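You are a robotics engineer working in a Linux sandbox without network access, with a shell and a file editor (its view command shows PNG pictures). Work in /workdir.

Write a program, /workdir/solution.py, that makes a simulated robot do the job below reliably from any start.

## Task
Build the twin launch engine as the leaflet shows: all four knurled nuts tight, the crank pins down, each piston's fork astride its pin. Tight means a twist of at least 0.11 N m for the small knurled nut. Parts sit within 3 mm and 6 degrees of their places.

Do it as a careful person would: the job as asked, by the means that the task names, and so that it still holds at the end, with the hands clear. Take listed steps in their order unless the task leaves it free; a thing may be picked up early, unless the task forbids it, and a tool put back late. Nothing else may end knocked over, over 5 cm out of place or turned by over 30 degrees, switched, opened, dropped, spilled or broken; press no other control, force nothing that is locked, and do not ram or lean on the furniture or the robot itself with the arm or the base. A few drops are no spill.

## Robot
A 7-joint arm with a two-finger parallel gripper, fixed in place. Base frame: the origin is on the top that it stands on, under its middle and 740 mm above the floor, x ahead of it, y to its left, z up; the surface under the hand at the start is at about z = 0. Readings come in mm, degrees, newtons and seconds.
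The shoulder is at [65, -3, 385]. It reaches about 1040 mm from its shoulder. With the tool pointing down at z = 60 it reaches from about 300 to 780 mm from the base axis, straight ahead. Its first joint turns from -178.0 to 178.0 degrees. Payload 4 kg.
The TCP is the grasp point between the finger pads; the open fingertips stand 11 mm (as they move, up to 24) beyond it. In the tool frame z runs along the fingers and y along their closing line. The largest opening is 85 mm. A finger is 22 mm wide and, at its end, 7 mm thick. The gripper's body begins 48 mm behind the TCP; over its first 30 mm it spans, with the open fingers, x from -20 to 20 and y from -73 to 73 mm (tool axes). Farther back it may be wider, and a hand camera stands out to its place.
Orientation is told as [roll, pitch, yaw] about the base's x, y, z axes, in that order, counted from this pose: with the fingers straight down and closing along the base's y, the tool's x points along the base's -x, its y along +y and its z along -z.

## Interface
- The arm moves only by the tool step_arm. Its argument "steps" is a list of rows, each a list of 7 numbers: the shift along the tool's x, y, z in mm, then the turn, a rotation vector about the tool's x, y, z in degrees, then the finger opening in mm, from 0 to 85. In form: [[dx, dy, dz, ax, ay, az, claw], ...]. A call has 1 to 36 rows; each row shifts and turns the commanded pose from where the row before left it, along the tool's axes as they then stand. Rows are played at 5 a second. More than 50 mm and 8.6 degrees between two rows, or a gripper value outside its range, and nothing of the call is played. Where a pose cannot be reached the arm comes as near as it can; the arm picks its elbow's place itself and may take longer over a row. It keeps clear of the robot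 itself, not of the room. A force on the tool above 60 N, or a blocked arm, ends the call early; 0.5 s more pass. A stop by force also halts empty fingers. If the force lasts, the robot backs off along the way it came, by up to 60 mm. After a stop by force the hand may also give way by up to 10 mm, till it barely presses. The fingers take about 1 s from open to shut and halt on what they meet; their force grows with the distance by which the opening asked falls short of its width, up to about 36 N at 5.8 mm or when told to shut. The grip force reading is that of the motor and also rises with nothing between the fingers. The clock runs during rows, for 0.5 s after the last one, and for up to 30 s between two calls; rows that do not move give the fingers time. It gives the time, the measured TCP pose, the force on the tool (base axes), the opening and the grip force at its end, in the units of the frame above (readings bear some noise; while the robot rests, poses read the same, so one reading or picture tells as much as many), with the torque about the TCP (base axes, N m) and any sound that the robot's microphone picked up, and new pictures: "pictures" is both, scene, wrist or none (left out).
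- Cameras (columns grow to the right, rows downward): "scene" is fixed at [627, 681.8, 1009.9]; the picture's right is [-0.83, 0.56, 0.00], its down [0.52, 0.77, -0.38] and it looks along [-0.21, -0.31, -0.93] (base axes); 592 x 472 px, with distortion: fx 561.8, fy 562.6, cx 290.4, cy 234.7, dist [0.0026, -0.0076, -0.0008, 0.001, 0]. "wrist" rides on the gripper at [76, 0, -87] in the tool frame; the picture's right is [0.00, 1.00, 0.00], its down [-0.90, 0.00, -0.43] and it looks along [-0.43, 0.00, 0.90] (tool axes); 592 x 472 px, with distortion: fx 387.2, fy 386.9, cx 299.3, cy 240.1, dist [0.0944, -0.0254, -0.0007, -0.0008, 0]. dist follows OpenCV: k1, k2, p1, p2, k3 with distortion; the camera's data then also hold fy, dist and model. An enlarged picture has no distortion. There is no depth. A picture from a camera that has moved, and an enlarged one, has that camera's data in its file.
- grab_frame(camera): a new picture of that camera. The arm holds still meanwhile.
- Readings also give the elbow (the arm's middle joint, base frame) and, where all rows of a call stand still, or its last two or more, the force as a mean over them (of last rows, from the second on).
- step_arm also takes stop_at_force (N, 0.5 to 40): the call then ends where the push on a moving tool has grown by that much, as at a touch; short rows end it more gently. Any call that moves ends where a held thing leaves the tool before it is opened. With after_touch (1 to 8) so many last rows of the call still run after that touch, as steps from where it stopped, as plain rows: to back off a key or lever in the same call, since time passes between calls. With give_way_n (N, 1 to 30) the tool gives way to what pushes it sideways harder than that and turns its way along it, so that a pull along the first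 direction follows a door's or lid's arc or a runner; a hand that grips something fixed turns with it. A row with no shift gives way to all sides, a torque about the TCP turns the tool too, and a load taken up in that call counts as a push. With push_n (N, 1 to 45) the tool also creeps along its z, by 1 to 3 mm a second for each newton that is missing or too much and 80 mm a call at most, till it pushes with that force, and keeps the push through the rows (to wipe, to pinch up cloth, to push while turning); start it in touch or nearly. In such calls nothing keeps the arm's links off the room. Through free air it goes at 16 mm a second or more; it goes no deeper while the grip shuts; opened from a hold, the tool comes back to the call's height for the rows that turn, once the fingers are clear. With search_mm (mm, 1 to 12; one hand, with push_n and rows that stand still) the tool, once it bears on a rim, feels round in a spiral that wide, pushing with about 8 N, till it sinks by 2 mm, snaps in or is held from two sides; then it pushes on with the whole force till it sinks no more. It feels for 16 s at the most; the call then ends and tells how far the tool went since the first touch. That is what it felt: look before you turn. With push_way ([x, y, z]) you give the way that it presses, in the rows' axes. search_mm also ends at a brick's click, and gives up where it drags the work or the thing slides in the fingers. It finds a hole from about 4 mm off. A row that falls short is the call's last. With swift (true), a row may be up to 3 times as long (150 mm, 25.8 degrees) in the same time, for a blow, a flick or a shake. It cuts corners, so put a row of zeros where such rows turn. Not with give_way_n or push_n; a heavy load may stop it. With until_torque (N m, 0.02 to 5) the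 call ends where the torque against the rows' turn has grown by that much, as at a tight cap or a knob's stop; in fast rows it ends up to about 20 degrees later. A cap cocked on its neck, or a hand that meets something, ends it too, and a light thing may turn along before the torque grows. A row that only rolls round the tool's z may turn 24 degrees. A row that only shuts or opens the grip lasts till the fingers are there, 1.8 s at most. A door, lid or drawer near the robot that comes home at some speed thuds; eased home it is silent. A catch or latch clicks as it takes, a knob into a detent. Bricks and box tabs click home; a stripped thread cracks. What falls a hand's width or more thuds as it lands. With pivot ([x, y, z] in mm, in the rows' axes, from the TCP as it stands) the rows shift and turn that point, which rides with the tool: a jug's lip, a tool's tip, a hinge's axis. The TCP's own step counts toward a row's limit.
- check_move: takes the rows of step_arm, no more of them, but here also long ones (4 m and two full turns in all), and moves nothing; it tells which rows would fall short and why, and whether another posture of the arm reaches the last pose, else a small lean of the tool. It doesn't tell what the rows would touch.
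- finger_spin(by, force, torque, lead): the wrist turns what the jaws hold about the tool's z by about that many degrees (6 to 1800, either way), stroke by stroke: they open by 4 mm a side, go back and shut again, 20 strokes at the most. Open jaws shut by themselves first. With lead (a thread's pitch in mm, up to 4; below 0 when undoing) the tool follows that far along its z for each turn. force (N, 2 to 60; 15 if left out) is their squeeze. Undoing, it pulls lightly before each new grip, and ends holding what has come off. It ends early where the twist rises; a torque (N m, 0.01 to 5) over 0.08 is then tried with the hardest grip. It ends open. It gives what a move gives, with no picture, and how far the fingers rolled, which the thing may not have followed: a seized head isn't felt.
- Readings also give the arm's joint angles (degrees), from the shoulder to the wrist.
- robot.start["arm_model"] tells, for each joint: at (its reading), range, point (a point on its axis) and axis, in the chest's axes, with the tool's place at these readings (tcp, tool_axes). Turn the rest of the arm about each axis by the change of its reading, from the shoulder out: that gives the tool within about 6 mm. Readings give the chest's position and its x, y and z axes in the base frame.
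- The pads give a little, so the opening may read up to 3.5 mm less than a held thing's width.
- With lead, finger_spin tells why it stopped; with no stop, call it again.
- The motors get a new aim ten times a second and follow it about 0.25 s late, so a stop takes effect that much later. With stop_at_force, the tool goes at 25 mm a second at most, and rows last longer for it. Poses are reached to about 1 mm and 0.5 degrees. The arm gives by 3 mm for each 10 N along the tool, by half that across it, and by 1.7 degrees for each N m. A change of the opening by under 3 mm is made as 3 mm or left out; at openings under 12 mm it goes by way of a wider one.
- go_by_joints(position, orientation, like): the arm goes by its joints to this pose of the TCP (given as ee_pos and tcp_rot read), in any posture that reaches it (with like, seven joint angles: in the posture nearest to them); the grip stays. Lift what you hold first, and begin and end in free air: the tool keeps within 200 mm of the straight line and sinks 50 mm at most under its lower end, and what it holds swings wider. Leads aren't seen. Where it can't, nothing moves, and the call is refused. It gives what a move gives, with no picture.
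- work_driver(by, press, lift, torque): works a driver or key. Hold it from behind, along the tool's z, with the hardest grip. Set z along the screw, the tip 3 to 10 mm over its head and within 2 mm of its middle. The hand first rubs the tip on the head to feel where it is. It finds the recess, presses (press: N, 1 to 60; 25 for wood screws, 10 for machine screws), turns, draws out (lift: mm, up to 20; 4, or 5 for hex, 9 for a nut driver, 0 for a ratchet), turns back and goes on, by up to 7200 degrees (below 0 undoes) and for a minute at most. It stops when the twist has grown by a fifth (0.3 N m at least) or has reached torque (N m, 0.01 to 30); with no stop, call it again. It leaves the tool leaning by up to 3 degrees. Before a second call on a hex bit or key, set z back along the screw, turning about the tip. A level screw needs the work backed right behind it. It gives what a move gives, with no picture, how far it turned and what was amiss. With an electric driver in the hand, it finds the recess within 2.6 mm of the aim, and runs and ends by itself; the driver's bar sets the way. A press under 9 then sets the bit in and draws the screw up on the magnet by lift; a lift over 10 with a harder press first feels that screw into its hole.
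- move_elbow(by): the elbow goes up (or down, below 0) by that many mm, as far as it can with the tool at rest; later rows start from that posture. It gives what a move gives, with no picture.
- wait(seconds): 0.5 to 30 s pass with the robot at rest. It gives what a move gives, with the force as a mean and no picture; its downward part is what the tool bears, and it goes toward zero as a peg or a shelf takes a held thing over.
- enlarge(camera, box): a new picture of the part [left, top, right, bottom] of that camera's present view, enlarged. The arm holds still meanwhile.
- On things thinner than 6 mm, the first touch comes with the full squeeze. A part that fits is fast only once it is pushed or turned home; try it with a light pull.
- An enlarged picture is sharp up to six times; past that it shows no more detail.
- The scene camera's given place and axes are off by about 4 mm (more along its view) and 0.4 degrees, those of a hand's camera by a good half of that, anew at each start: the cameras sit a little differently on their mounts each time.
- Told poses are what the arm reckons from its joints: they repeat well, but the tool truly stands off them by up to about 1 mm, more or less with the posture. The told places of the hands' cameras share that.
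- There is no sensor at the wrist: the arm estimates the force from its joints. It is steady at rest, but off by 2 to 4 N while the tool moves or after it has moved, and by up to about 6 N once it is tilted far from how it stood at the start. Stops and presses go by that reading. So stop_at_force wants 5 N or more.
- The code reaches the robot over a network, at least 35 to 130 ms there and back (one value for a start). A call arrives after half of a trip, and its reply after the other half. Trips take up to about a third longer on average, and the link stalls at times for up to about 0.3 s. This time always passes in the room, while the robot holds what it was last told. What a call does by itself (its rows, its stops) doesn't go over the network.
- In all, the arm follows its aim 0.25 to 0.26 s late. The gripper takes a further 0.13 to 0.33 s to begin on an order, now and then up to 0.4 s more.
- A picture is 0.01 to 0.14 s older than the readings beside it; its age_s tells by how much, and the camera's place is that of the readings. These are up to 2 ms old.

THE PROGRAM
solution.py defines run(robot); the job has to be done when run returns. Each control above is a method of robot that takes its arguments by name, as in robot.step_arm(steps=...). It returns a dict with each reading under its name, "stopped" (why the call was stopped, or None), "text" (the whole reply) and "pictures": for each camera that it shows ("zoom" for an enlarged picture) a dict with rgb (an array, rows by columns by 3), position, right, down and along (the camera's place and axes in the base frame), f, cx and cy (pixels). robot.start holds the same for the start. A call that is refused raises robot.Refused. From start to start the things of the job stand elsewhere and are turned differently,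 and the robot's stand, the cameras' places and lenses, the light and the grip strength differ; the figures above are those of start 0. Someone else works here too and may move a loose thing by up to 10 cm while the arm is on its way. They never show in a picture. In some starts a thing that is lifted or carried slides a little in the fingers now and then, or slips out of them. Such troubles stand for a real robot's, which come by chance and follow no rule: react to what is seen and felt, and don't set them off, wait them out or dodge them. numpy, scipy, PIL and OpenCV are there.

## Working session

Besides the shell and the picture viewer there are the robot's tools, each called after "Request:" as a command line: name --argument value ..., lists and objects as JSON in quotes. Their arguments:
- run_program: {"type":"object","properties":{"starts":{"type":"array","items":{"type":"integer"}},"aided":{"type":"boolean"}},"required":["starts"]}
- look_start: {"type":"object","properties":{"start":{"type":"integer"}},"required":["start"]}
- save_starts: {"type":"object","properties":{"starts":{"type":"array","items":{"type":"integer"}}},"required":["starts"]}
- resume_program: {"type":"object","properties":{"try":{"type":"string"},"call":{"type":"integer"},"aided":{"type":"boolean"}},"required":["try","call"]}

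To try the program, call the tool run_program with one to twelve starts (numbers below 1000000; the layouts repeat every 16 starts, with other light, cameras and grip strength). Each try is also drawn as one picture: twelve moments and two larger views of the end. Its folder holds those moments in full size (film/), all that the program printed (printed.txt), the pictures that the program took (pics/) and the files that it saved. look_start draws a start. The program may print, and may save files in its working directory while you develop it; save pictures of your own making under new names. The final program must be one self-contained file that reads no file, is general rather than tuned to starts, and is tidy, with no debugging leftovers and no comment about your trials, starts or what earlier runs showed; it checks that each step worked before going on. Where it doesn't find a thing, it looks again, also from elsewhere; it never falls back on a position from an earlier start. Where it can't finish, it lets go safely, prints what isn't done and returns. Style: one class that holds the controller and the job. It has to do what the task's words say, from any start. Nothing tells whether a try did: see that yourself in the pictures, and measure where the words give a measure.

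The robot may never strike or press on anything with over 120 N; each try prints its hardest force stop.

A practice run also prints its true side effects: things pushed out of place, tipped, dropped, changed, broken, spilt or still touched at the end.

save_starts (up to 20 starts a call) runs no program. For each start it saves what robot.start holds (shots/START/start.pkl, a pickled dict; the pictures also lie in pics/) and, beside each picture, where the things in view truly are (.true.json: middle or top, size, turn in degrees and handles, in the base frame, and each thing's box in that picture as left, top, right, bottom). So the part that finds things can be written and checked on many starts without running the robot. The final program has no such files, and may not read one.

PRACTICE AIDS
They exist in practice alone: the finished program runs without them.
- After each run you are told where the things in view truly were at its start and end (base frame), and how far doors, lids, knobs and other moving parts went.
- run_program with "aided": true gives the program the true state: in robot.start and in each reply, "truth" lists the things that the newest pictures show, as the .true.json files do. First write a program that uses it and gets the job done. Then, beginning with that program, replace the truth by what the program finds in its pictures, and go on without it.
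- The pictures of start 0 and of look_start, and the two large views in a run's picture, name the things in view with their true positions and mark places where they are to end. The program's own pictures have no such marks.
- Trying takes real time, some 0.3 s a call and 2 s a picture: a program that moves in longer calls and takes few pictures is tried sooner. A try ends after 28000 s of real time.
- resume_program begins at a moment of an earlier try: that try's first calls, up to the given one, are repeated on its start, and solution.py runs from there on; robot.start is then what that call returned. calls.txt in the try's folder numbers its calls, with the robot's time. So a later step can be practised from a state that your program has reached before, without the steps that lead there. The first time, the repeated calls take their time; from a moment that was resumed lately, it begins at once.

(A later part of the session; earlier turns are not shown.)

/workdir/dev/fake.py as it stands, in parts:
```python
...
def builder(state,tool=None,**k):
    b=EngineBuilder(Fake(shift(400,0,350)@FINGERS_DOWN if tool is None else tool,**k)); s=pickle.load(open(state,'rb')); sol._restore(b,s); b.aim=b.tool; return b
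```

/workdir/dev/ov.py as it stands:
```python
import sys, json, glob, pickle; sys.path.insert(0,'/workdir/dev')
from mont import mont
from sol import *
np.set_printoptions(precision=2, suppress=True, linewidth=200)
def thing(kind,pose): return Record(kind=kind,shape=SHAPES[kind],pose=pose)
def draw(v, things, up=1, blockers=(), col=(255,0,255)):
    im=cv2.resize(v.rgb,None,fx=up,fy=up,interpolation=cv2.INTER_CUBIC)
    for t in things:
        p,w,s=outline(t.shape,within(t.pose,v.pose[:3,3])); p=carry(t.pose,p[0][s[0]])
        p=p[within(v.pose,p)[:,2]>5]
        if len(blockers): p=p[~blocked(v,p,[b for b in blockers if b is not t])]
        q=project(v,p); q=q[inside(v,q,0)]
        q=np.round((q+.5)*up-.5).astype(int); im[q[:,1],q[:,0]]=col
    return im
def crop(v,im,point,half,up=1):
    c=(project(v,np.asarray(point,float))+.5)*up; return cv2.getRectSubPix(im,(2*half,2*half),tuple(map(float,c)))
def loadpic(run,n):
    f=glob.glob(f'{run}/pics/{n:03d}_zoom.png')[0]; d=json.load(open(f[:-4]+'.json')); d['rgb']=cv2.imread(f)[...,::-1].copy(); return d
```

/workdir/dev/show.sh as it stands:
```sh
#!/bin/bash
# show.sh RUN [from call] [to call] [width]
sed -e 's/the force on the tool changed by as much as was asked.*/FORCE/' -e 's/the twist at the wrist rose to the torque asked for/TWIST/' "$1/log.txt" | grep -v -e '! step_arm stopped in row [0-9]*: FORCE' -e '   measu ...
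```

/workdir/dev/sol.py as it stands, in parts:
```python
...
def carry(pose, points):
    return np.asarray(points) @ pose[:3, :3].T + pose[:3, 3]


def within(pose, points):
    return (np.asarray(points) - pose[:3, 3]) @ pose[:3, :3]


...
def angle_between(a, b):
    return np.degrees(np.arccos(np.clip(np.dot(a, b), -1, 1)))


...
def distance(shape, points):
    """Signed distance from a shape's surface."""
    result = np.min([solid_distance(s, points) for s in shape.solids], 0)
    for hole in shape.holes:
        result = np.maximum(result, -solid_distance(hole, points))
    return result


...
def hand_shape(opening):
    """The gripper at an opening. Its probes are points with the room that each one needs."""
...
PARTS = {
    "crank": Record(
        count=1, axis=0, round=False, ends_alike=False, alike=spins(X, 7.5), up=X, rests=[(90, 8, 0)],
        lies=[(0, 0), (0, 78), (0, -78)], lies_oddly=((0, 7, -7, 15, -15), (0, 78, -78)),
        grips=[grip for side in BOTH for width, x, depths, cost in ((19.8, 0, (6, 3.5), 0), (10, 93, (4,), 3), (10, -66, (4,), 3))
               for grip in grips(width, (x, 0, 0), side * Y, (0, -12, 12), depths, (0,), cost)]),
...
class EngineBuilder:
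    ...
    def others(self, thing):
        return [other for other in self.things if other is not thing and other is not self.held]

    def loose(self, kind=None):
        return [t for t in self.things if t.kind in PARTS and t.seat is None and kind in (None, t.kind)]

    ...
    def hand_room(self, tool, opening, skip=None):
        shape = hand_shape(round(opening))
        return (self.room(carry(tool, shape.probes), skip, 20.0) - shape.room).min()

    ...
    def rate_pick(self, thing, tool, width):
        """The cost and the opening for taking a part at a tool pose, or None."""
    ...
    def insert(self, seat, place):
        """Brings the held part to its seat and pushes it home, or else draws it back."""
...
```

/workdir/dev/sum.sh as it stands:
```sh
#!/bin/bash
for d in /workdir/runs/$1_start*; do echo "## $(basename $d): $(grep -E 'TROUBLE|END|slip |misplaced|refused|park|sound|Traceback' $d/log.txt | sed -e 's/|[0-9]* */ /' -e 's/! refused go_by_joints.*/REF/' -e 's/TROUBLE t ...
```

Request:
run_program --starts '[16,19,22,25,27,29,30,31]'

```text
start 16: the program ran to its end; ended at 555 s after 289 calls; force stops 1, the hardest at 60 N; side effects: none; picture: runs/034_start16/film.png
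truly, at the start (base frame, mm): bright twin crank middle [479.0, 423.0, 21.0], turned 45.0 degrees; brass bearing keep middle [592.0, 268.0, 18.0], turned -103.0 degrees; brass bearing keep middle [601.0, 404.0, 18.0], turned -122.0 degrees; maroon disc wheel middle [261.0, 356.0, 48.0], turned 127.0 degrees; turned pillar middle [628.0, 363.0, 61.0], turned -180.0 degrees; turned pillar middle [628.0, 313.0, 61.0], turned -180.0 degrees; turned pillar middle [581.0, 363.0, 61.0], turned -180.0 degrees; turned pillar middle [581.0, 313.0, 61.0], turned -180.0 degrees; maroon cylinder platform middle [687.0, 213.0, 24.0], turned -180.0 degrees; lagged cylinder middle [170.0, 339.0, 38.0], turned -140.0 degrees; fork-ended piston middle [230.0, 220.0, 87.0], turned -180.0 degrees; brass gland head middle [184.0, 173.0, 23.0], turned 175.0 degrees; lagged cylinder middle [91.0, 264.0, 38.0], turned 24.0 degrees; fork-ended piston middle [140.0, 220.0, 87.0], turned 180.0 degrees; brass gland head middle [74.0, 443.0, 23.0], turned 71.0 degrees; small knurled nut middle [789.0, 394.0, 18.0], turned 6.0 degrees
truly, at the end (base frame, mm): bright twin crank middle [390.0, 292.0, 61.0], turned -124.0 degrees; brass bearing keep middle [592.0, 268.0, 18.0], turned -103.0 degrees; brass bearing keep middle [601.0, 404.0, 18.0], turned -122.0 degrees; maroon disc wheel middle [261.0, 356.0, 48.0], turned 127.0 degrees; turned pillar middle [628.0, 363.0, 61.0], turned 180.0 degrees; turned pillar middle [628.0, 313.0, 61.0], turned 180.0 degrees; turned pillar middle [581.0, 363.0, 61.0], turned 180.0 degrees; turned pillar middle [581.0, 313.0, 61.0], turned -180.0 degrees; maroon cylinder platform middle [687.0, 213.0, 24.0], turned 180.0 degrees; lagged cylinder middle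 [170.0, 339.0, 38.0], turned -140.0 degrees; fork-ended piston middle [230.0, 220.0, 87.0], turned 180.0 degrees; brass gland head middle [184.0, 173.0, 23.0], turned 174.0 degrees; lagged cylinder middle [91.0, 264.0, 38.0], turned 24.0 degrees; fork-ended piston middle [140.0, 220.0, 87.0], turned 180.0 degrees; brass gland head middle [74.0, 443.0, 23.0], turned 71.0 degrees; small knurled nut middle [789.0, 394.0, 18.0], turned 5.0 degrees

start 19: the program ran to its end; ended at 2022 s after 1015 calls; force stops 0; side effects: none; picture: runs/034_start19/film.png
truly, at the start (base frame, mm): bright twin crank middle [590.0, 132.0, 30.0], turned 135.0 degrees; brass bearing keep middle [804.0, -145.0, 18.0], turned 113.0 degrees; brass bearing keep middle [745.0, -244.0, 16.0], turned -126.0 degrees; maroon disc wheel middle [456.0, 205.0, 48.0], turned -134.0 degrees; turned pillar middle [701.0, -46.0, 61.0], turned 135.0 degrees; turned pillar middle [665.0, -81.0, 61.0], turned 135.0 degrees; turned pillar middle [668.0, -12.0, 61.0], turned 135.0 degrees; turned pillar middle [632.0, -48.0, 61.0], turned 135.0 degrees; maroon cylinder platform middle [636.0, -193.0, 24.0], turned 135.0 degrees; fork-ended piston middle [318.0, 134.0, 87.0], turned 135.0 degrees; brass gland head middle [495.0, 275.0, 23.0], turned 147.0 degrees; lagged cylinder middle [375.0, 342.0, 38.0], turned -83.0 degrees; fork-ended piston middle [254.0, 198.0, 87.0], turned 135.0 degrees; brass gland head middle [234.0, 289.0, 23.0], turned 112.0 degrees; small knurled nut middle [695.0, -269.0, 18.0], turned -179.0 degrees; small knurled nut middle [751.0, -15.0, 18.0], turned 4.0 degrees
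truly, at the end (base frame, mm): bright twin crank middle [482.0, 41.0, 62.0], turned 135.0 degrees; brass bearing keep middle [535.0, -11.0, 72.0], turned -45.0 degrees; brass bearing keep middle [448.0, 76.0, 72.0], turned -45.0 degrees; maroon disc wheel middle [427.0, 96.0, 65.0], turned 135.0 degrees; turned pillar middle [446.0, 48.0, 85.0], turned 152.0 degrees; turned pillar middle [476.0, 77.0, 85.0], turned 166.0 degrees; turned pillar middle [508.0, -13.0, 85.0], turned -102.0 degrees; turned pillar middle [537.0, 17.0, 85.0], turned 153.0 degrees; maroon cylinder platform middle [492.0, 32.0, 129.0], turned 135.0 degrees; lagged cylinder middle [508.0, 15.0, 153.0], turned -36.0 degrees; fork-ended piston middle [508.0, 15.0, 123.0], turned 135.0 degrees; brass gland head middle [508.0, 15.0, 183.0], turned 113.0 degrees; lagged cylinder middle [475.0, 49.0, 153.0], turned -134.0 degrees; fork-ended piston middle [474.0, 49.0, 123.0], turned -45.0 degrees; brass gland head middle [475.0, 49.0, 183.0], turned 18.0 degrees; small knurled nut middle [433.0, 61.0, 84.0], turned 93.0 degrees

start 22: the program ran to its end; ended at 1946 s after 900 calls; force stops 2, the hardest at 60 N; side effects: none; picture: runs/034_start22/film.png
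truly, at the start (base frame, mm): bright twin crank middle [590.0, 61.0, 30.0], turned 135.0 degrees; brass bearing keep middle [782.0, -236.0, 18.0], turned -68.0 degrees; brass bearing keep middle [715.0, -329.0, 18.0], turned 96.0 degrees; maroon disc wheel middle [372.0, -70.0, 48.0], turned 171.0 degrees; turned pillar middle [701.0, -117.0, 61.0], turned 135.0 degrees; turned pillar middle [665.0, -152.0, 61.0], turned 135.0 degrees; turned pillar middle [668.0, -83.0, 61.0], turned 135.0 degrees; turned pillar middle [632.0, -119.0, 61.0], turned 135.0 degrees; maroon cylinder platform middle [636.0, -264.0, 24.0], turned 135.0 degrees; lagged cylinder middle [450.0, 226.0, 38.0], turned 148.0 degrees; fork-ended piston middle [318.0, 64.0, 87.0], turned 135.0 degrees; brass gland head middle [369.0, 126.0, 23.0], turned 82.0 degrees; lagged cylinder middle [262.0, 331.0, 18.0], turned 47.0 degrees; fork-ended piston middle [255.0, 127.0, 87.0], turned 135.0 degrees; brass gland head middle [238.0, 194.0, 23.0], turned -134.0 degrees; small knurled nut middle [716.0, -247.0, 18.0], turned -64.0 degrees
truly, at the end (base frame, mm): bright twin crank middle [483.0, -29.0, 62.0], turned 135.0 degrees; brass bearing keep middle [535.0, -82.0, 72.0], turned 135.0 degrees; brass bearing keep middle [448.0, 6.0, 72.0], turned -46.0 degrees; maroon disc wheel middle [428.0, 26.0, 65.0], turned 135.0 degrees; turned pillar middle [446.0, -23.0, 85.0], turned -122.0 degrees; turned pillar middle [476.0, 7.0, 85.0], turned 16.0 degrees; turned pillar middle [507.0, -83.0, 85.0], turned 46.0 degrees; turned pillar middle [537.0, -54.0, 85.0], turned 170.0 degrees; maroon cylinder platform middle [492.0, -38.0, 129.0], turned 135.0 degrees; lagged cylinder middle [509.0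, -55.0, 153.0], turned -159.0 degrees; fork-ended piston middle [319.0, 64.0, 87.0], turned 135.0 degrees; brass gland head middle [369.0, 126.0, 23.0], turned 82.0 degrees; lagged cylinder middle [272.0, 298.0, 21.0], turned 43.0 degrees; fork-ended piston middle [255.0, 128.0, 87.0], turned 135.0 degrees; brass gland head middle [238.0, 194.0, 23.0], turned -134.0 degrees; small knurled nut middle [521.0, -97.0, 84.0], turned 166.0 degrees
solution.py:557: RuntimeWarning: overflow encountered in multiply
  view.gaps = np.stack([np.minimum(4 * cv2.distanceTransform(np.uint8(~b), cv2.DIST_L2, 3), 255)

start 25: the program ran to its end; ended at 1878 s after 998 calls; force stops 0; side effects: none; picture: runs/034_start25/film.png
truly, at the start (base frame, mm): bright twin crank middle [485.0, -165.0, 30.0], turned 45.0 degrees; brass bearing keep middle [209.0, -350.0, 18.0], turned 45.0 degrees; brass bearing keep middle [191.0, -389.0, 18.0], turned -142.0 degrees; maroon disc wheel middle [558.0, 19.0, 48.0], turned 0.0 degrees; turned pillar middle [308.0, -276.0, 61.0], turned 45.0 degrees; turned pillar middle [272.0, -241.0, 61.0], turned 45.0 degrees; turned pillar middle [341.0, -243.0, 61.0], turned 45.0 degrees; turned pillar middle [306.0, -208.0, 61.0], turned 45.0 degrees; maroon cylinder platform middle [160.0, -212.0, 24.0], turned 45.0 degrees; lagged cylinder middle [470.0, -117.0, 38.0], turned 145.0 degrees; fork-ended piston middle [488.0, 106.0, 87.0], turned 45.0 degrees; brass gland head middle [714.0, -25.0, 15.0], turned 136.0 degrees; lagged cylinder middle [711.0, 201.0, 18.0], turned 135.0 degrees; fork-ended piston middle [552.0, 170.0, 87.0], turned 45.0 degrees; brass gland head middle [779.0, 41.0, 16.0], turned 25.0 degrees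; small knurled nut middle [260.0, -433.0, 18.0], turned 31.0 degrees
truly, at the end (base frame, mm): bright twin crank middle [394.0, -58.0, 62.0], turned 45.0 degrees; brass bearing keep middle [342.0, -111.0, 72.0], turned -135.0 degrees; brass bearing keep middle [429.0, -23.0, 72.0], turned 45.0 degrees; maroon disc wheel middle [450.0, -3.0, 65.0], turned 45.0 degrees; turned pillar middle [401.0, -22.0, 85.0], turned 155.0 degrees; turned pillar middle [431.0, -51.0, 85.0], turned 154.0 degrees; turned pillar middle [370.0, -112.0, 85.0], turned 63.0 degrees; maroon cylinder platform middle [385.0, -67.0, 129.0], turned -135.0 degrees; lagged cylinder middle [368.0, -84.0, 153.0], turned -156.0 degrees; fork-ended piston middle [488.0, 106.0, 87.0], turned 45.0 degrees; brass gland head middle [714.0, -25.0, 13.0], turned 136.0 degrees; lagged cylinder middle [548.0, 35.0, 31.0], turned 180.0 degrees; fork-ended piston middle [552.0, 170.0, 87.0], turned 45.0 degrees; brass gland head middle [780.0, 41.0, 13.0], turned 20.0 degrees; small knurled nut middle [414.0, -8.0, 84.0], turned -49.0 degrees; small knurled nut middle [327.0, -96.0, 84.0], turned 150.0 degrees

start 27: the program ran to its end; ended at 3611 s after 1486 calls; force stops 0; side effects: none; picture: runs/034_start27/film.png
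truly, at the start (base frame, mm): bright twin crank middle [376.0, 349.0, 21.0], turned 179.0 degrees; brass bearing keep middle [803.0, 392.0, 15.0], turned -147.0 degrees; brass bearing keep middle [731.0, 302.0, 18.0], turned 105.0 degrees; maroon disc wheel middle [329.0, 408.0, 48.0], turned -93.0 degrees; turned pillar middle [628.0, 363.0, 61.0], turned -180.0 degrees; turned pillar middle [628.0, 313.0, 61.0], turned -180.0 degrees; turned pillar middle [581.0, 363.0, 61.0], turned -180.0 degrees; turned pillar middle [581.0, 313.0, 61.0], turned -180.0 degrees; maroon cylinder platform middle [687.0, 213.0, 24.0], turned -180.0 degrees; lagged cylinder middle [187.0, 257.0, 38.0], turned -82.0 degrees; fork-ended piston middle [230.0, 220.0, 87.0], turned -180.0 degrees; brass gland head middle [174.0, 396.0, 23.0], turned -138.0 degrees; lagged cylinder middle [66.0, 254.0, 38.0], turned -11.0 degrees; fork-ended piston middle [140.0, 220.0, 87.0], turned -180.0 degrees; brass gland head middle [139.0, 474.0, 13.0], turned 12.0 degrees; small knurled nut middle [740.0, 441.0, 18.0], turned 165.0 degrees
truly, at the end (base frame, mm): bright twin crank middle [411.0, 270.0, 62.0], turned 180.0 degrees; brass bearing keep middle [362.0, 271.0, 72.0], turned 179.0 degrees; brass bearing keep middle [486.0, 270.0, 72.0], turned 179.0 degrees; maroon disc wheel middle [333.0, 271.0, 65.0], turned 180.0 degrees; turned pillar middle [381.0, 250.0, 85.0], turned -73.0 degrees; turned pillar middle [381.0, 292.0, 85.0], turned 152.0 degrees; turned pillar middle [467.0, 249.0, 85.0], turned 123.0 degrees; turned pillar middle [467.0, 291.0, 85.0], turned 38.0 degrees; maroon cylinder platform middle [424.0, 270.0, 129.0], turned 180.0 degrees; lagged cylinder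 middle [448.0, 270.0, 153.0], turned -121.0 degrees; fork-ended piston middle [448.0, 270.0, 123.0], turned 180.0 degrees; brass gland head middle [448.0, 270.0, 183.0], turned 71.0 degrees; lagged cylinder middle [400.0, 270.0, 153.0], turned -66.0 degrees; fork-ended piston middle [400.0, 270.0, 123.0], turned 180.0 degrees; brass gland head middle [400.0, 270.0, 183.0], turned -34.0 degrees; small knurled nut middle [362.0, 292.0, 84.0], turned 30.0 degrees

start 29: the program ran to its end; ended at 321 s after 186 calls; force stops 0; side effects: none; picture: runs/034_start29/film.png
truly, at the start (base frame, mm): bright twin crank middle [374.0, 510.0, 30.0], turned 180.0 degrees; brass bearing keep middle [725.0, 563.0, 16.0], turned 177.0 degrees; brass bearing keep middle [621.0, 399.0, 18.0], turned -156.0 degrees; maroon disc wheel middle [205.0, 441.0, 48.0], turned -160.0 degrees; turned pillar middle [578.0, 463.0, 61.0], turned 180.0 degrees; turned pillar middle [578.0, 413.0, 61.0], turned 180.0 degrees; turned pillar middle [531.0, 463.0, 61.0], turned 180.0 degrees; turned pillar middle [531.0, 413.0, 61.0], turned 180.0 degrees; maroon cylinder platform middle [637.0, 313.0, 24.0], turned 180.0 degrees; lagged cylinder middle [133.0, 356.0, 38.0], turned 4.0 degrees; fork-ended piston middle [180.0, 320.0, 87.0], turned -180.0 degrees; brass gland head middle [177.0, 265.0, 23.0], turned 139.0 degrees; lagged cylinder middle [15.0, 320.0, 38.0], turned 169.0 degrees; fork-ended piston middle [90.0, 320.0, 87.0], turned 180.0 degrees; brass gland head middle [73.0, 366.0, 23.0], turned 8.0 degrees; small knurled nut middle [616.0, 472.0, 18.0], turned 8.0 degrees
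truly, at the end (base frame, mm): bright twin crank middle [362.0, 370.0, 62.0], turned -180.0 degrees; brass bearing keep middle [725.0, 563.0, 16.0], turned 177.0 degrees; brass bearing keep middle [437.0, 370.0, 72.0], turned 180.0 degrees; maroon disc wheel middle [205.0, 441.0, 48.0], turned -160.0 degrees; turned pillar middle [578.0, 463.0, 61.0], turned -180.0 degrees; turned pillar middle [578.0, 413.0, 61.0], turned -180.0 degrees; turned pillar middle [531.0, 463.0, 61.0], turned -180.0 degrees; turned pillar middle [531.0, 413.0, 61.0], turned -180.0 degrees; maroon cylinder platform middle [637.0, 313.0, 24.0], turned -180.0 degrees; lagged cylinder middle [133.0, 356.0, 38.0], turned 4.0 degrees; fork-ended piston middle [180.0, 320.0, 87.0], turned -180.0 degrees; brass gland head middle [177.0, 265.0, 23.0], turned 139.0 degrees; lagged cylinder middle [15.0, 320.0, 38.0], turned 169.0 degrees; fork-ended piston middle [90.0, 320.0, 87.0], turned -180.0 degrees; brass gland head middle [73.0, 366.0, 23.0], turned 8.0 degrees; small knurled nut middle [616.0, 472.0, 18.0], turned 8.0 degrees

start 30: the program ran to its end; ended at 2412 s after 817 calls; force stops 0; side effects: none; picture: runs/034_start30/film.png
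truly, at the start (base frame, mm): bright twin crank middle [578.0, 112.0, 21.0], turned -47.0 degrees; brass bearing keep middle [774.0, -215.0, 18.0], turned 135.0 degrees; brass bearing keep middle [676.0, -203.0, 18.0], turned -49.0 degrees; maroon disc wheel middle [350.0, 40.0, 48.0], turned -33.0 degrees; turned pillar middle [701.0, -116.0, 61.0], turned 135.0 degrees; turned pillar middle [665.0, -152.0, 61.0], turned 135.0 degrees; turned pillar middle [668.0, -83.0, 61.0], turned 135.0 degrees; turned pillar middle [632.0, -119.0, 61.0], turned 135.0 degrees; maroon cylinder platform middle [637.0, -264.0, 24.0], turned 135.0 degrees; lagged cylinder middle [340.0, 178.0, 38.0], turned -146.0 degrees; fork-ended piston middle [318.0, 64.0, 87.0], turned 135.0 degrees; brass gland head middle [395.0, 121.0, 23.0], turned 71.0 degrees; lagged cylinder middle [365.0, 265.0, 38.0], turned 120.0 degrees; fork-ended piston middle [255.0, 127.0, 87.0], turned 135.0 degrees; brass gland head middle [392.0, 348.0, 13.0], turned -62.0 degrees; small knurled nut middle [669.0, -39.0, 18.0], turned 112.0 degrees
truly, at the end (base frame, mm): bright twin crank middle [482.0, -27.0, 62.0], turned 135.0 degrees; brass bearing keep middle [447.0, 6.0, 72.0], turned -45.0 degrees; brass bearing keep middle [535.0, -81.0, 72.0], turned 134.0 degrees; maroon disc wheel middle [350.0, 41.0, 48.0], turned -33.0 degrees; turned pillar middle [700.0, -115.0, 61.0], turned 135.0 degrees; turned pillar middle [665.0, -151.0, 61.0], turned 135.0 degrees; turned pillar middle [667.0, -82.0, 61.0], turned 135.0 degrees; turned pillar middle [632.0, -118.0, 61.0], turned 135.0 degrees; maroon cylinder platform middle [636.0, -263.0, 24.0], turned 135.0 degrees; lagged cylinder middle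 [340.0, 179.0, 38.0], turned -146.0 degrees; fork-ended piston middle [318.0, 65.0, 87.0], turned 135.0 degrees; brass gland head middle [395.0, 122.0, 23.0], turned 71.0 degrees; lagged cylinder middle [365.0, 266.0, 38.0], turned 119.0 degrees; fork-ended piston middle [254.0, 129.0, 87.0], turned 135.0 degrees; brass gland head middle [393.0, 350.0, 13.0], turned -62.0 degrees; small knurled nut middle [550.0, -66.0, 84.0], turned -59.0 degrees

start 31: the program ran to its end; ended at 2283 s after 747 calls; force stops 0; side effects: none; picture: runs/034_start31/film.png
truly, at the start (base frame, mm): bright twin crank middle [504.0, 68.0, 21.0], turned -38.0 degrees; brass bearing keep middle [653.0, -182.0, 18.0], turned -107.0 degrees; brass bearing keep middle [842.0, -147.0, 16.0], turned -127.0 degrees; maroon disc wheel middle [288.0, 45.0, 48.0], turned 125.0 degrees; turned pillar middle [665.0, -81.0, 61.0], turned 135.0 degrees; turned pillar middle [630.0, -116.0, 61.0], turned 135.0 degrees; turned pillar middle [632.0, -48.0, 61.0], turned 135.0 degrees; turned pillar middle [597.0, -83.0, 61.0], turned 135.0 degrees; maroon cylinder platform middle [601.0, -229.0, 24.0], turned 135.0 degrees; lagged cylinder middle [399.0, 286.0, 38.0], turned -109.0 degrees; fork-ended piston middle [283.0, 99.0, 87.0], turned 135.0 degrees; brass gland head middle [309.0, 139.0, 23.0], turned -43.0 degrees; lagged cylinder middle [229.0, 284.0, 38.0], turned 163.0 degrees; fork-ended piston middle [219.0, 163.0, 87.0], turned 135.0 degrees; brass gland head middle [268.0, 214.0, 23.0], turned -140.0 degrees; small knurled nut middle [692.0, -234.0, 18.0], turned -2.0 degrees
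truly, at the end (base frame, mm): bright twin crank middle [447.0, 7.0, 62.0], turned 135.0 degrees; brass bearing keep middle [500.0, -46.0, 72.0], turned 134.0 degrees; brass bearing keep middle [413.0, 42.0, 72.0], turned 135.0 degrees; maroon disc wheel middle [288.0, 46.0, 48.0], turned 125.0 degrees; turned pillar middle [666.0, -80.0, 61.0], turned 135.0 degrees; turned pillar middle [630.0, -116.0, 61.0], turned 135.0 degrees; turned pillar middle [632.0, -47.0, 61.0], turned 135.0 degrees; turned pillar middle [597.0, -83.0, 61.0], turned 135.0 degrees; maroon cylinder platform middle [601.0, -228.0, 24.0], turned 135.0 degrees; lagged cylinder middle [399.0, 287.0, 38.0], turned -110.0 degrees; fork-ended piston middle [283.0, 100.0, 87.0], turned 135.0 degrees; brass gland head middle [309.0, 140.0, 23.0], turned -43.0 degrees; lagged cylinder middle [230.0, 285.0, 38.0], turned 163.0 degrees; fork-ended piston middle [220.0, 164.0, 87.0], turned 135.0 degrees; brass gland head middle [268.0, 215.0, 23.0], turned -140.0 degrees; small knurled nut middle [692.0, -234.0, 18.0], turned -3.0 degrees
```

```bash
cd /workdir; dev/sum.sh 034 16; dev/show.sh runs/034_start16 84 150 130 | head -40
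```

```text
## 034_start16: 71 arm found no free way;72 slip 0.00 17.10 [1.45 2.34 117.5];72 crank slipped out of the fingers;84 REF;133 TROUBLE no crank was found;262 END 0;
## 034_start19: 189 REF;1013 misplaced ();1014 END 19;
## 034_start22: 258 nut is no longer where it was;456 nut did not get tight;836 arm met something on its way;892 arm found no free way;893 park [283.7 -92.0 60.9] 0.21;894 arm found no free way;894 park [283.7 -92.0 60.9] 0.21;895 arm found no free way;895 park [283.7 -92.0 60.9] 0.21;896 arm found no free way;900 END 14;
## 034_start25: 27 REF;353 nut is no longer where it was;804 REF;811 engine is not where it was;870 park [196.2 -29.1 44.6] 90.37;898 REF;905 engine is not where it was;950 park [196.3 -29.1 44.5] 90.17;951 REF;961 END 14;
## 034_start27: 200 REF;329 nut did not get tight;611 park [-9.81 -130.6 39.7] 105.07;712 slip 0.00 21.80 [-314.0 -172.2 128.2];712 nut slipped out of the fingers;834 nut did not get tight;870 park [-17.13 -127.7 39.8] 109.83;871 REF;1288 slip 0.00 20.50 [195.8 48.9 26.8];1288 piston slipped out of the fingers;1479 misplaced ();1480 END 19;
## 034_start29: 143 keep cannot be gripped where it lies;186 END 2;
## 034_start30: 70 slip 13.60 24.10 [-0.47 -3.33 133.1];70 crank slipped out of the fingers;402 nut did not get tight;817 END 3;
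## 034_start31: 332 nut did not get tight;747 END 3;
84    ! refused go_by_joints it found no way there; nothing moved
84   ref 2 [26.0 55.0 0.00 47.0 -1.00 93.0 -26.0] [86.0 17.00 72.0 134.0 -33.0 29.0 -109.0]
85    ! go_by_joints stops so far: 1, the hardest at 60 N
85    ! refused go_by_joints it found no way there; nothing moved
85   ref 1 [56.0 35.0 36.0 91.0 -16.00 61.0 -68.0] [86.0 17.00 72.0 134.0 -33.0 29.0 -109.0]
86    ! go_by_joints stops so far: 1, the hardest at 60 N
86    ! refused go_by_joints it found no way there; nothing moved
86   ref 0 [71.0 24.0 54.0 114.0 -23.0 45.0 -90.0] [86.0 17.00 72.0 134.0 -33.0 29.0 -109.0]
86    ! refused go_by_joints it found no way there; nothing moved
86   ref 2 [71.0 24.0 54.0 114.0 -23.0 45.0 -90.0] [86.0 17.00 72.0 134.0 -33.0 29.0 -109.0]
87    ! go_by_joints stops so far: 1, the hardest at 60 N
87    ! refused go_by_joints it found no way there; nothing moved
87   ref 1 [80.0 18.00 64.0 126.0 -25.0 36.0 -101.0] [86.0 17.00 72.0 134.0 -33.0 29.0 -109.0]
87    ! refused go_by_joints it found no way there; nothing moved
87   ref 0 [80.0 18.00 64.0 126.0 -25.0 36.0 -101.0] [83.0 18.00 68.0 130.0 -29.0 33.0 -105.0]
87    ! refused go_by_joints it found no way there; nothing moved
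87   ref 2 [80.0 18.00 64.0 126.0 -25.0 36.0 -101.0] [86.0 17.00 72.0 134.0 -33.0 29.0 -109.0]
87    ! refused go_by_joints it found no way there; nothing moved
87   ref 1 [80.0 18.00 64.0 126.0 -25.0 36.0 -101.0] [83.0 18.00 68.0 130.0 -29.0 33.0 -105.0]
87    ! refused go_by_joints it found no way there; nothing moved
87   ref 0 [80.0 18.00 64.0 126.0 -25.0 36.0 -101.0] [81.0 18.00 66.0 128.0 -27.0 35.0 -103.0]
87    ! refused go_by_joints it found no way there; nothing moved
87   ref 2 [80.0 18.00 64.0 126.0 -25.0 36.0 -101.0] [86.0 17.00 72.0 134.0 -33.0 29.0 -109.0]
87    ! refused go_by_joints it found no way there; nothing moved
87   ref 1 [80.0 18.00 64.0 126.0 -25.0 36.0 -101.0] [83.0 18.00 68.0 130.0 -29.0 33.0 -105.0]
87    ! refused go_by_joints it found no way there; nothing moved
87   ref 0 [80.0 18.00 64.0 126.0 -25.0 36.0 -101.0] [81.0 18.00 66.0 128.0 -27.0 35.0 -103.0]
87    ! refused go_by_joints it found no way there; nothing moved
87   ref 2 [80.0 18.00 64.0 126.0 -25.0 36.0 -101.0] [86.0 17.00 72.0 134.0 -33.0 29.0 -109.0]
87    ! refused go_by_joints it found no way there; nothing moved
87   ref 1 [80.0 18.00 64.0 126.0 -25.0 36.0 -101.0] [83.0 18.00 68.0 130.0 -29.0 33.0 -105.0]
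87    ! refused go_by_joints it found no way there; nothing moved
87   ref 0 [80.0 18.00 64.0 126.0 -25.0 36.0 -101.0] [81.0 18.00 66.0 128.0 -27.0 35.0 -103.0]
87    ! refused go_by_joints it found no way there; nothing moved
87   ref 2 [80.0 18.00 64.0 126.0 -25.0 36.0 -101.0] [86.0 17.00 72.0 134.0 -33.0 29.0 -109.0]
87    ! refused go_by_joints it found no way there; nothing moved
87   ref 1 [80.0 18.00 64.0 126.0 -25.0 36.0 -101.0] [83.0 18.00 68.0 130.0 -29.0 33.0 -105.0]
87    ! refused go_by_joints it found no way there; nothing moved
87   ref 0 [80.0 18.00 64.0 126.0 -25.0 36.0 -101.0] [81.0 18.00 66.0 128.0 -27.0 35.0 -103.0]
88    ! step_arm stops so far: 1, the hardest at 60 N
```

```bash
cd /workdir && sed -i "s/-e '   level '/-e '   level ' -e 'stops so far: [0-9]*, the hardest at [0-9]* N\$' -e refused/" dev/show.sh; dev/show.sh runs/034_start16 51 75 250 | head -30; sed -n 64,75p runs/034_start16/calls.txt | tr '\n' ';'; echo; dev/show.sh runs/034_start30 51 130 150 | head -50
```

```text
51 == seat crank [0.00 0.00 66.0]
58 inspect crank 2 [-47.5 -140.8 22.2] 90.07 0.47 0.87 (0.57 1.01)
58 plan (5.45 True 10 22 2.93)
63   pre 0.45 0.87 [-0.03 -0.46 0.00]
65   closed 10.00 10 20.80
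68   hand 10.00 0.47 0.83 (0 5 8) [2.32 0.00 18.99] [0.15 12.10 0.17]
71    ! step_arm stops so far: 1, the hardest at 60 N | stopped in row 3: the force on the tool passed its limit at 60 N (the readings are from after the stop); the commanded pose is now the measured one
71 TROUBLE the arm found no free way
71 == seat crank [0.00 0.00 66.0]
72    ! go_by_joints stops so far: 1, the hardest at 60 N | stopped: the held thing left the tool; the commanded pose is now the measured one
72   slip 0.00 17.10 [1.45 2.34 117.5]
72 TROUBLE the crank slipped out of the fingers
72 == seat crank [0.00 0.00 66.0]
64 153.6 s step_arm;65 155.2 s step_arm;66 158.0 s step_arm;67 159.0 s wait;68 159.1 s enlarge;69 161.4 s step_arm;70 167.4 s go_by_joints;71 168.6 s step_arm;72 169.9 s go_by_joints;73 170.9 s step_arm;74 173.5 s step_arm;75 176.2 s go_by_joints;
51 == seat crank [0.00 0.00 66.0]
58 inspect crank 2 [58.5 -164.0 22.1] 90.05 0.45 0.91 (0.44 0.40)
58 plan (5.33 True 10 22 4.02)
63   pre 0.48 0.67 [-0.19 0.14 0.00]
65   closed 9.90 10 24.00
68   hand 9.50 0.58 0.69 (0 0 0) [0.05 0.14 0.48] [0.09 -1.39 0.08]
70   slip 13.60 24.10 [-0.47 -3.33 133.1]
70 TROUBLE the crank slipped out of the fingers
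70 == seat crank [0.00 0.00 66.0]
124 inspect crank 2 [31.6 -5.17 66.8] 71.47 0.50 0.72 (0.36 179.95)
124 plan (2.70 True 19.80 31.80 18.69)
129   pre 0.42 0.70 [0.40 -0.35 0.00]
```

View /workdir/runs/034_start16/film.png

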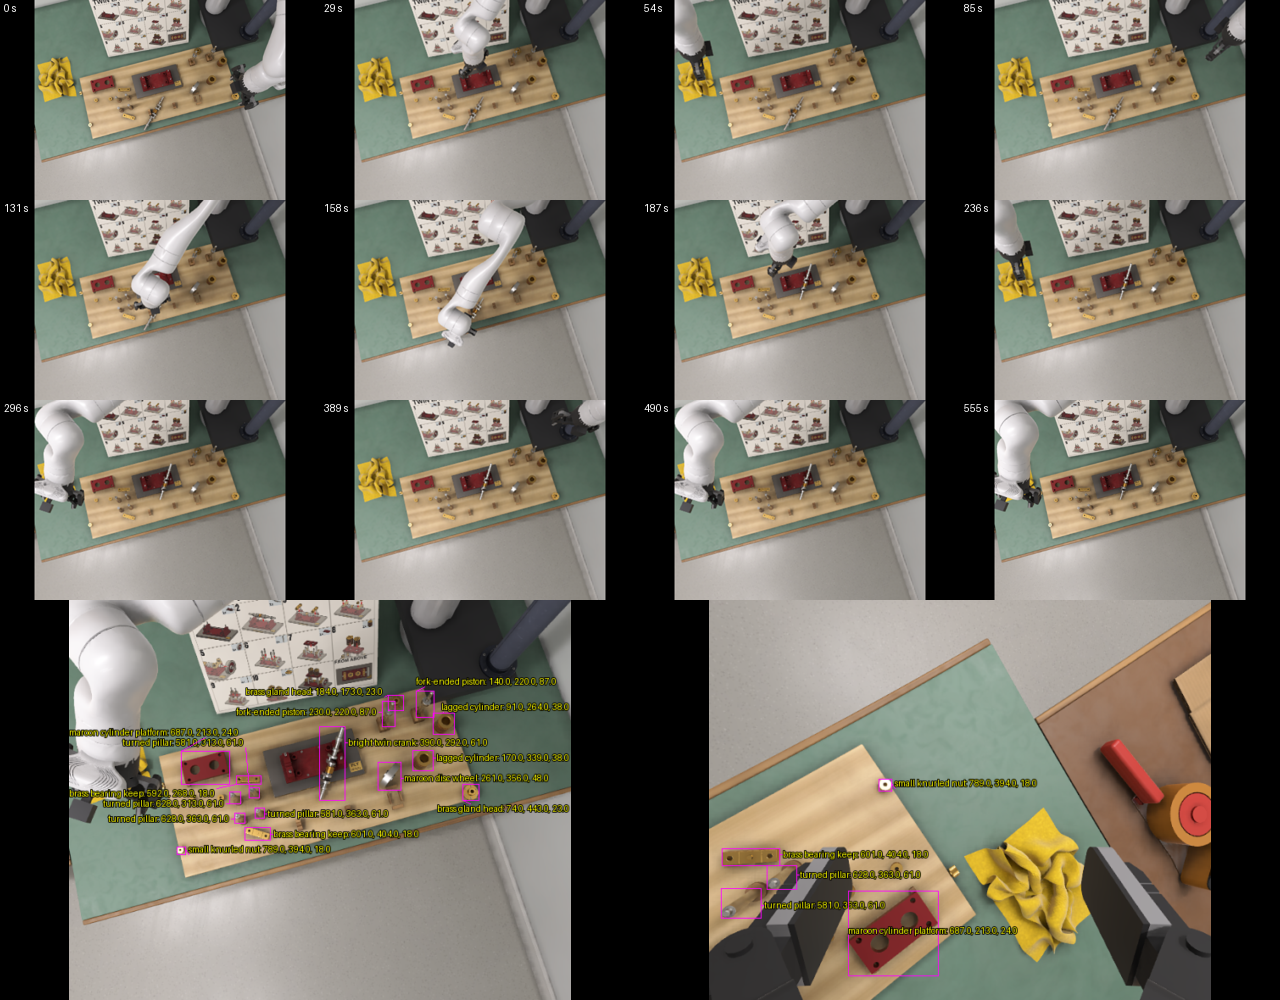

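```bash
cd /workdir && export OMP_NUM_THREADS=1 && cat > /tmp/t6.py <<'E'
import sys; sys.path.insert(0,'/workdir/dev')
from fake import *
import collections
for run in ('034_start16','034_start30','034_start31','034_start27','032_start8'):
    b=builder(sorted(glob.glob(f'/workdir/runs/{run}/state_*.pkl'))[0]); t=b.loose('crank')[0]; part=PARTS['crank']
    print(run,within(b.kit,t.pose[:3,3]),'axis',t.pose[:3,0]@b.kit[:3,:3],'z',t.pose[:3,2]@b.kit[:3,:3])
    best=[]
    for a in part.alike:
        for g in part.grips:
            tool=t.pose@a@g.pose
            if g.width>15 and angle_between(tool[:3,2],-Z)<45:
                closed=hand_shape(20); pts=carry(tool,closed.probes)
                who=min(b.others(t),key=lambda o:distance(o.shape,within(o.pose,pts)).min()).kind
                best.append((round(b.hand_room(tool,20,t),1),round(b.hand_room(tool,24),1),round(distance(t.shape,within(t.pose,pts)).min(),1),round(angle_between(tool[:3,2],-Z)),who,b.rate_pick(t,tool,19.8) is not None))
    print(sorted(best)[::-1][:3],sum(x[-1] for x in best))
E
python3 /tmp/t6.py | sed 's/np.float64//g'; dev/show.sh runs/034_start31 255 345 130 | head -40
```

```text
034_start16 [ -47.08 -140.96   21.86] axis [-0.7  -0.71  0.  ] z [-0.69  0.68  0.23]
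[((0.9), (-0.5), (0.2), 13, 'rests', False), ((0.9), (-0.5), (0.1), 13, 'rests', False), ((0.8), (-0.5), (0.1), 18, 'rests', False)] 0
034_start30 [  58.44 -164.37   22.31] axis [-1.    0.03 -0.  ] z [0.03 0.98 0.21]
[((-3.9), (-4.8), (-0.2), 36, 'board', False), ((-4.0), (-5.2), (0.2), 42, 'board', False), ((-4.0), (-5.2), (0.2), 42, 'board', False)] 0
034_start31 [ 29.29 -79.02  21.6 ] axis [-0.99 -0.12 -0.  ] z [-0.11  0.97  0.2 ]
[((0.7), (-1.2), (0.1), 17, 'bed', False), ((0.6), (-1.1), (0.2), 19, 'board', False), ((0.6), (-1.1), (0.1), 17, 'board', False)] 0
034_start27 [ 35.67 -74.61  22.36] axis [ 1.   -0.02 -0.  ] z [0.02 0.97 0.22]
[((-0.9), (-1.7), (0.2), 28, 'board', False), ((-0.9), (-1.7), (0.2), 28, 'board', False), ((-1.3), (-0.8), (0.2), 20, 'bed', False)] 0
032_start8 [ -32.57 -111.21   21.69] axis [ 0.83 -0.56  0.01] z [0.55 0.8  0.24]
[((5.7), (2.1), (0.2), 1, 'board', True), ((5.7), (2.1), (0.2), 1, 'board', True), ((4.2), (2.1), (0.2), 6, 'board', True)] 32
256   stop [0.46 -0.12 -0.39] (4.60 -2.30 2.10)
258   stop [0.06 0.08 -0.59] (2.40 -1.40 3.00)
258   home nut 0.59 [0.06 0.08 -0.59] (2.40 -1.40 3.00)
263   guide 0.42 1776.19 [0.27 0.41 -0.00]
263   sits 0.44 1.00 [0.28 0.28 0.73] 0.83 0.86 0.44 0.43 100.43
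269   nut 0.56 6.38 [0.84 0.54 40.9] (2.50 -1.40 1.20)
273   nut 0.58 5.84 [-0.23 -0.09 22.9] (1.70 0.20 2.00)
277   nut 0.57 4.85 [0.13 -0.03 23.5] (3.40 -0.50 1.60)
281   nut 0.58 4.27 [-0.12 -0.07 23.7] (1.30 -3.20 0.90)
285   nut 0.57 3.15 [-0.04 -0.17 23.4] (3.60 -1.00 1.40)
289   nut 0.57 2.41 [0.48 -0.11 23.6] (3.50 -0.80 1.30)
293   nut 0.57 2.06 [-0.04 -0.33 22.9] (2.10 -1.70 2.50)
297   nut 0.57 2.00 [0.37 0.54 22.6] (2.00 -1.30 0.40)
301   nut 0.57 2.14 [-0.03 -0.02 22.2] (2.50 -0.50 1.00)
305   nut 0.56 2.13 [-0.01 0.21 22.6] (2.60 -1.30 2.80)
309   nut 0.56 2.13 [-0.24 0.00 23.2] (2.30 -2.10 1.30)
313   nut 0.56 1.96 [0.04 0.39 22.6] (2.30 -1.80 2.00)
317   nut 0.57 2.21 [0.66 -0.10 22.8] (3.70 -0.60 1.40)
321   nut 0.56 2.20 [0.38 0.46 23.2] (0.50 -0.50 1.00)
325   nut 0.57 2.33 [-0.45 0.27 22.9] (3.60 -0.70 0.60)
329   nut 0.58 1.91 [-0.25 0.19 22.5] (4.30 -2.30 1.60)
332 TROUBLE the nut did not get tight
332 == seat nut [-62.0 -21.0 83.7]
338   nut 0.58 2.15 [0.35 0.74 40.9] (3.60 -1.90 2.50)
342   nut 0.57 2.00 [0.16 -0.21 22.4] (3.10 -1.50 1.10)
```

```bash
cd /workdir && grep -h -i -E 'thud|crack|click|heard|microph' runs/03[24]_start*/log.txt | cut -c1-160 | head -5; dev/show.sh runs/034_start22 815 896 200 | head -24;  dev/show.sh runs/034_start25 790 961 140 | head -70
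```

```text
818   stop [0.54 -0.10 -2.08] (0.30 1.50 0.60)
819   home cylinder 2.08 [0.64 0.00 -2.08] (-0.50 0.80 9.60)
824   guide 0.58 533.19 [0.06 -0.27 0.00]
824   sits 0.60 0.64 [0.60 -0.00 2.41] 2.49 0.14 0.60 0.60 640.89
824 == seat cylinder [24.0 0.00 127.3]
832 inspect cylinder 2 [398.1 -99.0 19.51] 90.00 0.63 0.72 (0.80 0.49)
832 plan (5.10 True 37 49 45.26)
836    ! go_by_joints the wrist leant on something, up to 29 N | stops so far: 1 | stopped: the arm was blocked; the commanded pose is now the measured one
836 TROUBLE the arm met something on its way
836 == seat cylinder [24.0 0.00 127.3]
837    ! step_arm the wrist leant on something, up to 8 N | stops so far: 1
838    ! go_by_joints the wrist leant on something, up to 6 N | stops so far: 1
839    ! wait stops so far: 1
841    ! go_by_joints stops so far: 1
842    ! wait stops so far: 1
843 inspect cylinder 2 [397.9 -98.9 19.29] 89.99 0.66 0.64 (0.31 0.09)
843 plan (4.86 True 37 49 45.09)
844    ! step_arm stops so far: 1
846    ! go_by_joints the forearm leant on something, up to 46 N | stops so far: 2 | stopped: the arm was blocked (forearm on something outside); the commanded pose is now the measured one
846 TROUBLE the arm met something on its way
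846 == seat cylinder [24.0 0.00 127.3]
847    ! step_arm the forearm leant on something, up to 11 N | stops so far: 2
848    ! go_by_joints stops so far: 2
849    ! wait stops so far: 2
794 inspect cylinder 2 [394.0 -39.4 18.82] 89.99 0.67 0.80 (0.97 0.74)
794 plan (5.15 True 37 49 1.66)
798   pre 0.62 0.81 [-0.29 -0.17 0.00]
800   closed 36.70 37 23.10
803   hand 36.70 0.62 0.83 (0 0 0) [0.66 0.09 -0.59] [-0.00 0.38 -0.21]
804   ref 2 [17.00 59.0 2.00 22.0 -3.00 100.0 -152.0] [39.0 53.0 -0.00 108.0 53.0 102.0 15.00]
809   hand 36.70 0.66 0.66 (0 0 0) [0.11 0.00 -0.06] [0.00 0.05 0.01]
810   guide 0.25 330.99 [-2.60 -2.36 0.00]
811 TROUBLE the engine is not where it was
811 == seat cylinder [24.0 0.00 127.3]
826   engine 0.35 [0.70 0.13 -0.00] [0.00 -0.00 -0.01]
831   hand 36.70 0.66 0.66 (0 0 0) [-0.02 0.03 0.04] [0.00 -0.05 0.04]
832   guide 0.26 329.58 [-2.96 -2.24 -0.00]
833 TROUBLE the engine is not where it was
833 == seat cylinder [24.0 0.00 127.3]
848   engine 0.35 [0.54 0.13 -0.00] [-0.00 0.03 -0.01]
853   hand 36.70 0.66 0.62 (0 0 0) [-0.02 0.01 0.03] [-0.00 -0.02 -0.00]
854   guide 0.30 326.78 [-2.58 -3.68 -0.00]
855 TROUBLE the engine is not where it was
855 == seat cylinder [24.0 0.00 127.3]
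870   engine 0.34 [0.72 0.04 -0.00] [-0.00 0.03 -0.00]
870   park [196.2 -29.1 44.6] 90.37
874   hand 36.70 0.58 0.94 (0 0 0) [-0.00 0.03 0.04] [0.00 -0.05 0.07]
878 == seat cylinder [24.0 0.00 127.3]
887 inspect cylinder 2 [167.2 -59.7 31.2] 90.00 0.65 0.89 (1.62 0.33)
887 plan (5.36 True 37 49 3.03)
892   pre 0.60 0.97 [-0.48 -0.41 0.00]
894   closed 36.70 37 23.10
897   hand 36.70 0.57 0.94 (0 0 0) [0.80 0.38 -0.58] [0.00 0.22 0.13]
898   ref 2 [8.00 28.0 3.00 92.0 -1.00 57.0 -95.0] [39.0 60.0 0.00 106.0 52.0 99.0 11.00]
903   hand 36.70 0.67 0.63 (0 0 0) [0.05 -0.02 -0.01] [0.00 0.03 0.02]
904   guide 0.27 327.77 [-3.15 -2.23 -0.00]
905 TROUBLE the engine is not where it was
905 == seat cylinder [24.0 0.00 127.3]
919   engine 0.35 [0.66 0.19 -0.00] [-0.01 0.03 0.00]
925   hand 36.70 0.66 0.64 (0 0 0) [-0.04 -0.04 0.07] [-0.00 -0.06 -0.04]
926   guide 0.26 328.97 [-3.35 -2.47 -0.00]
927 TROUBLE the engine is not where it was
927 == seat cylinder [24.0 0.00 127.3]
942   engine 0.34 [0.72 -0.03 -0.00] [-0.00 0.03 -0.00]
948   hand 36.70 0.66 0.63 (0 0 0) [0.00 -0.02 0.01] [-0.00 -0.03 -0.03]
949   guide 0.26 330.30 [-3.10 -2.17 -0.00]
950 TROUBLE the engine is not where it was
950   park [196.3 -29.1 44.5] 90.17
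951   ref 2 [39.0 60.0 1.00 106.0 52.0 98.0 12.00] [6.00 30.0 -0.00 88.0 -0.00 62.0 -96.0]
956   hand 36.70 0.58 0.95 (0 0 0) [0.01 0.03 0.09] [-0.00 -0.05 -0.02]
961 END 14
```

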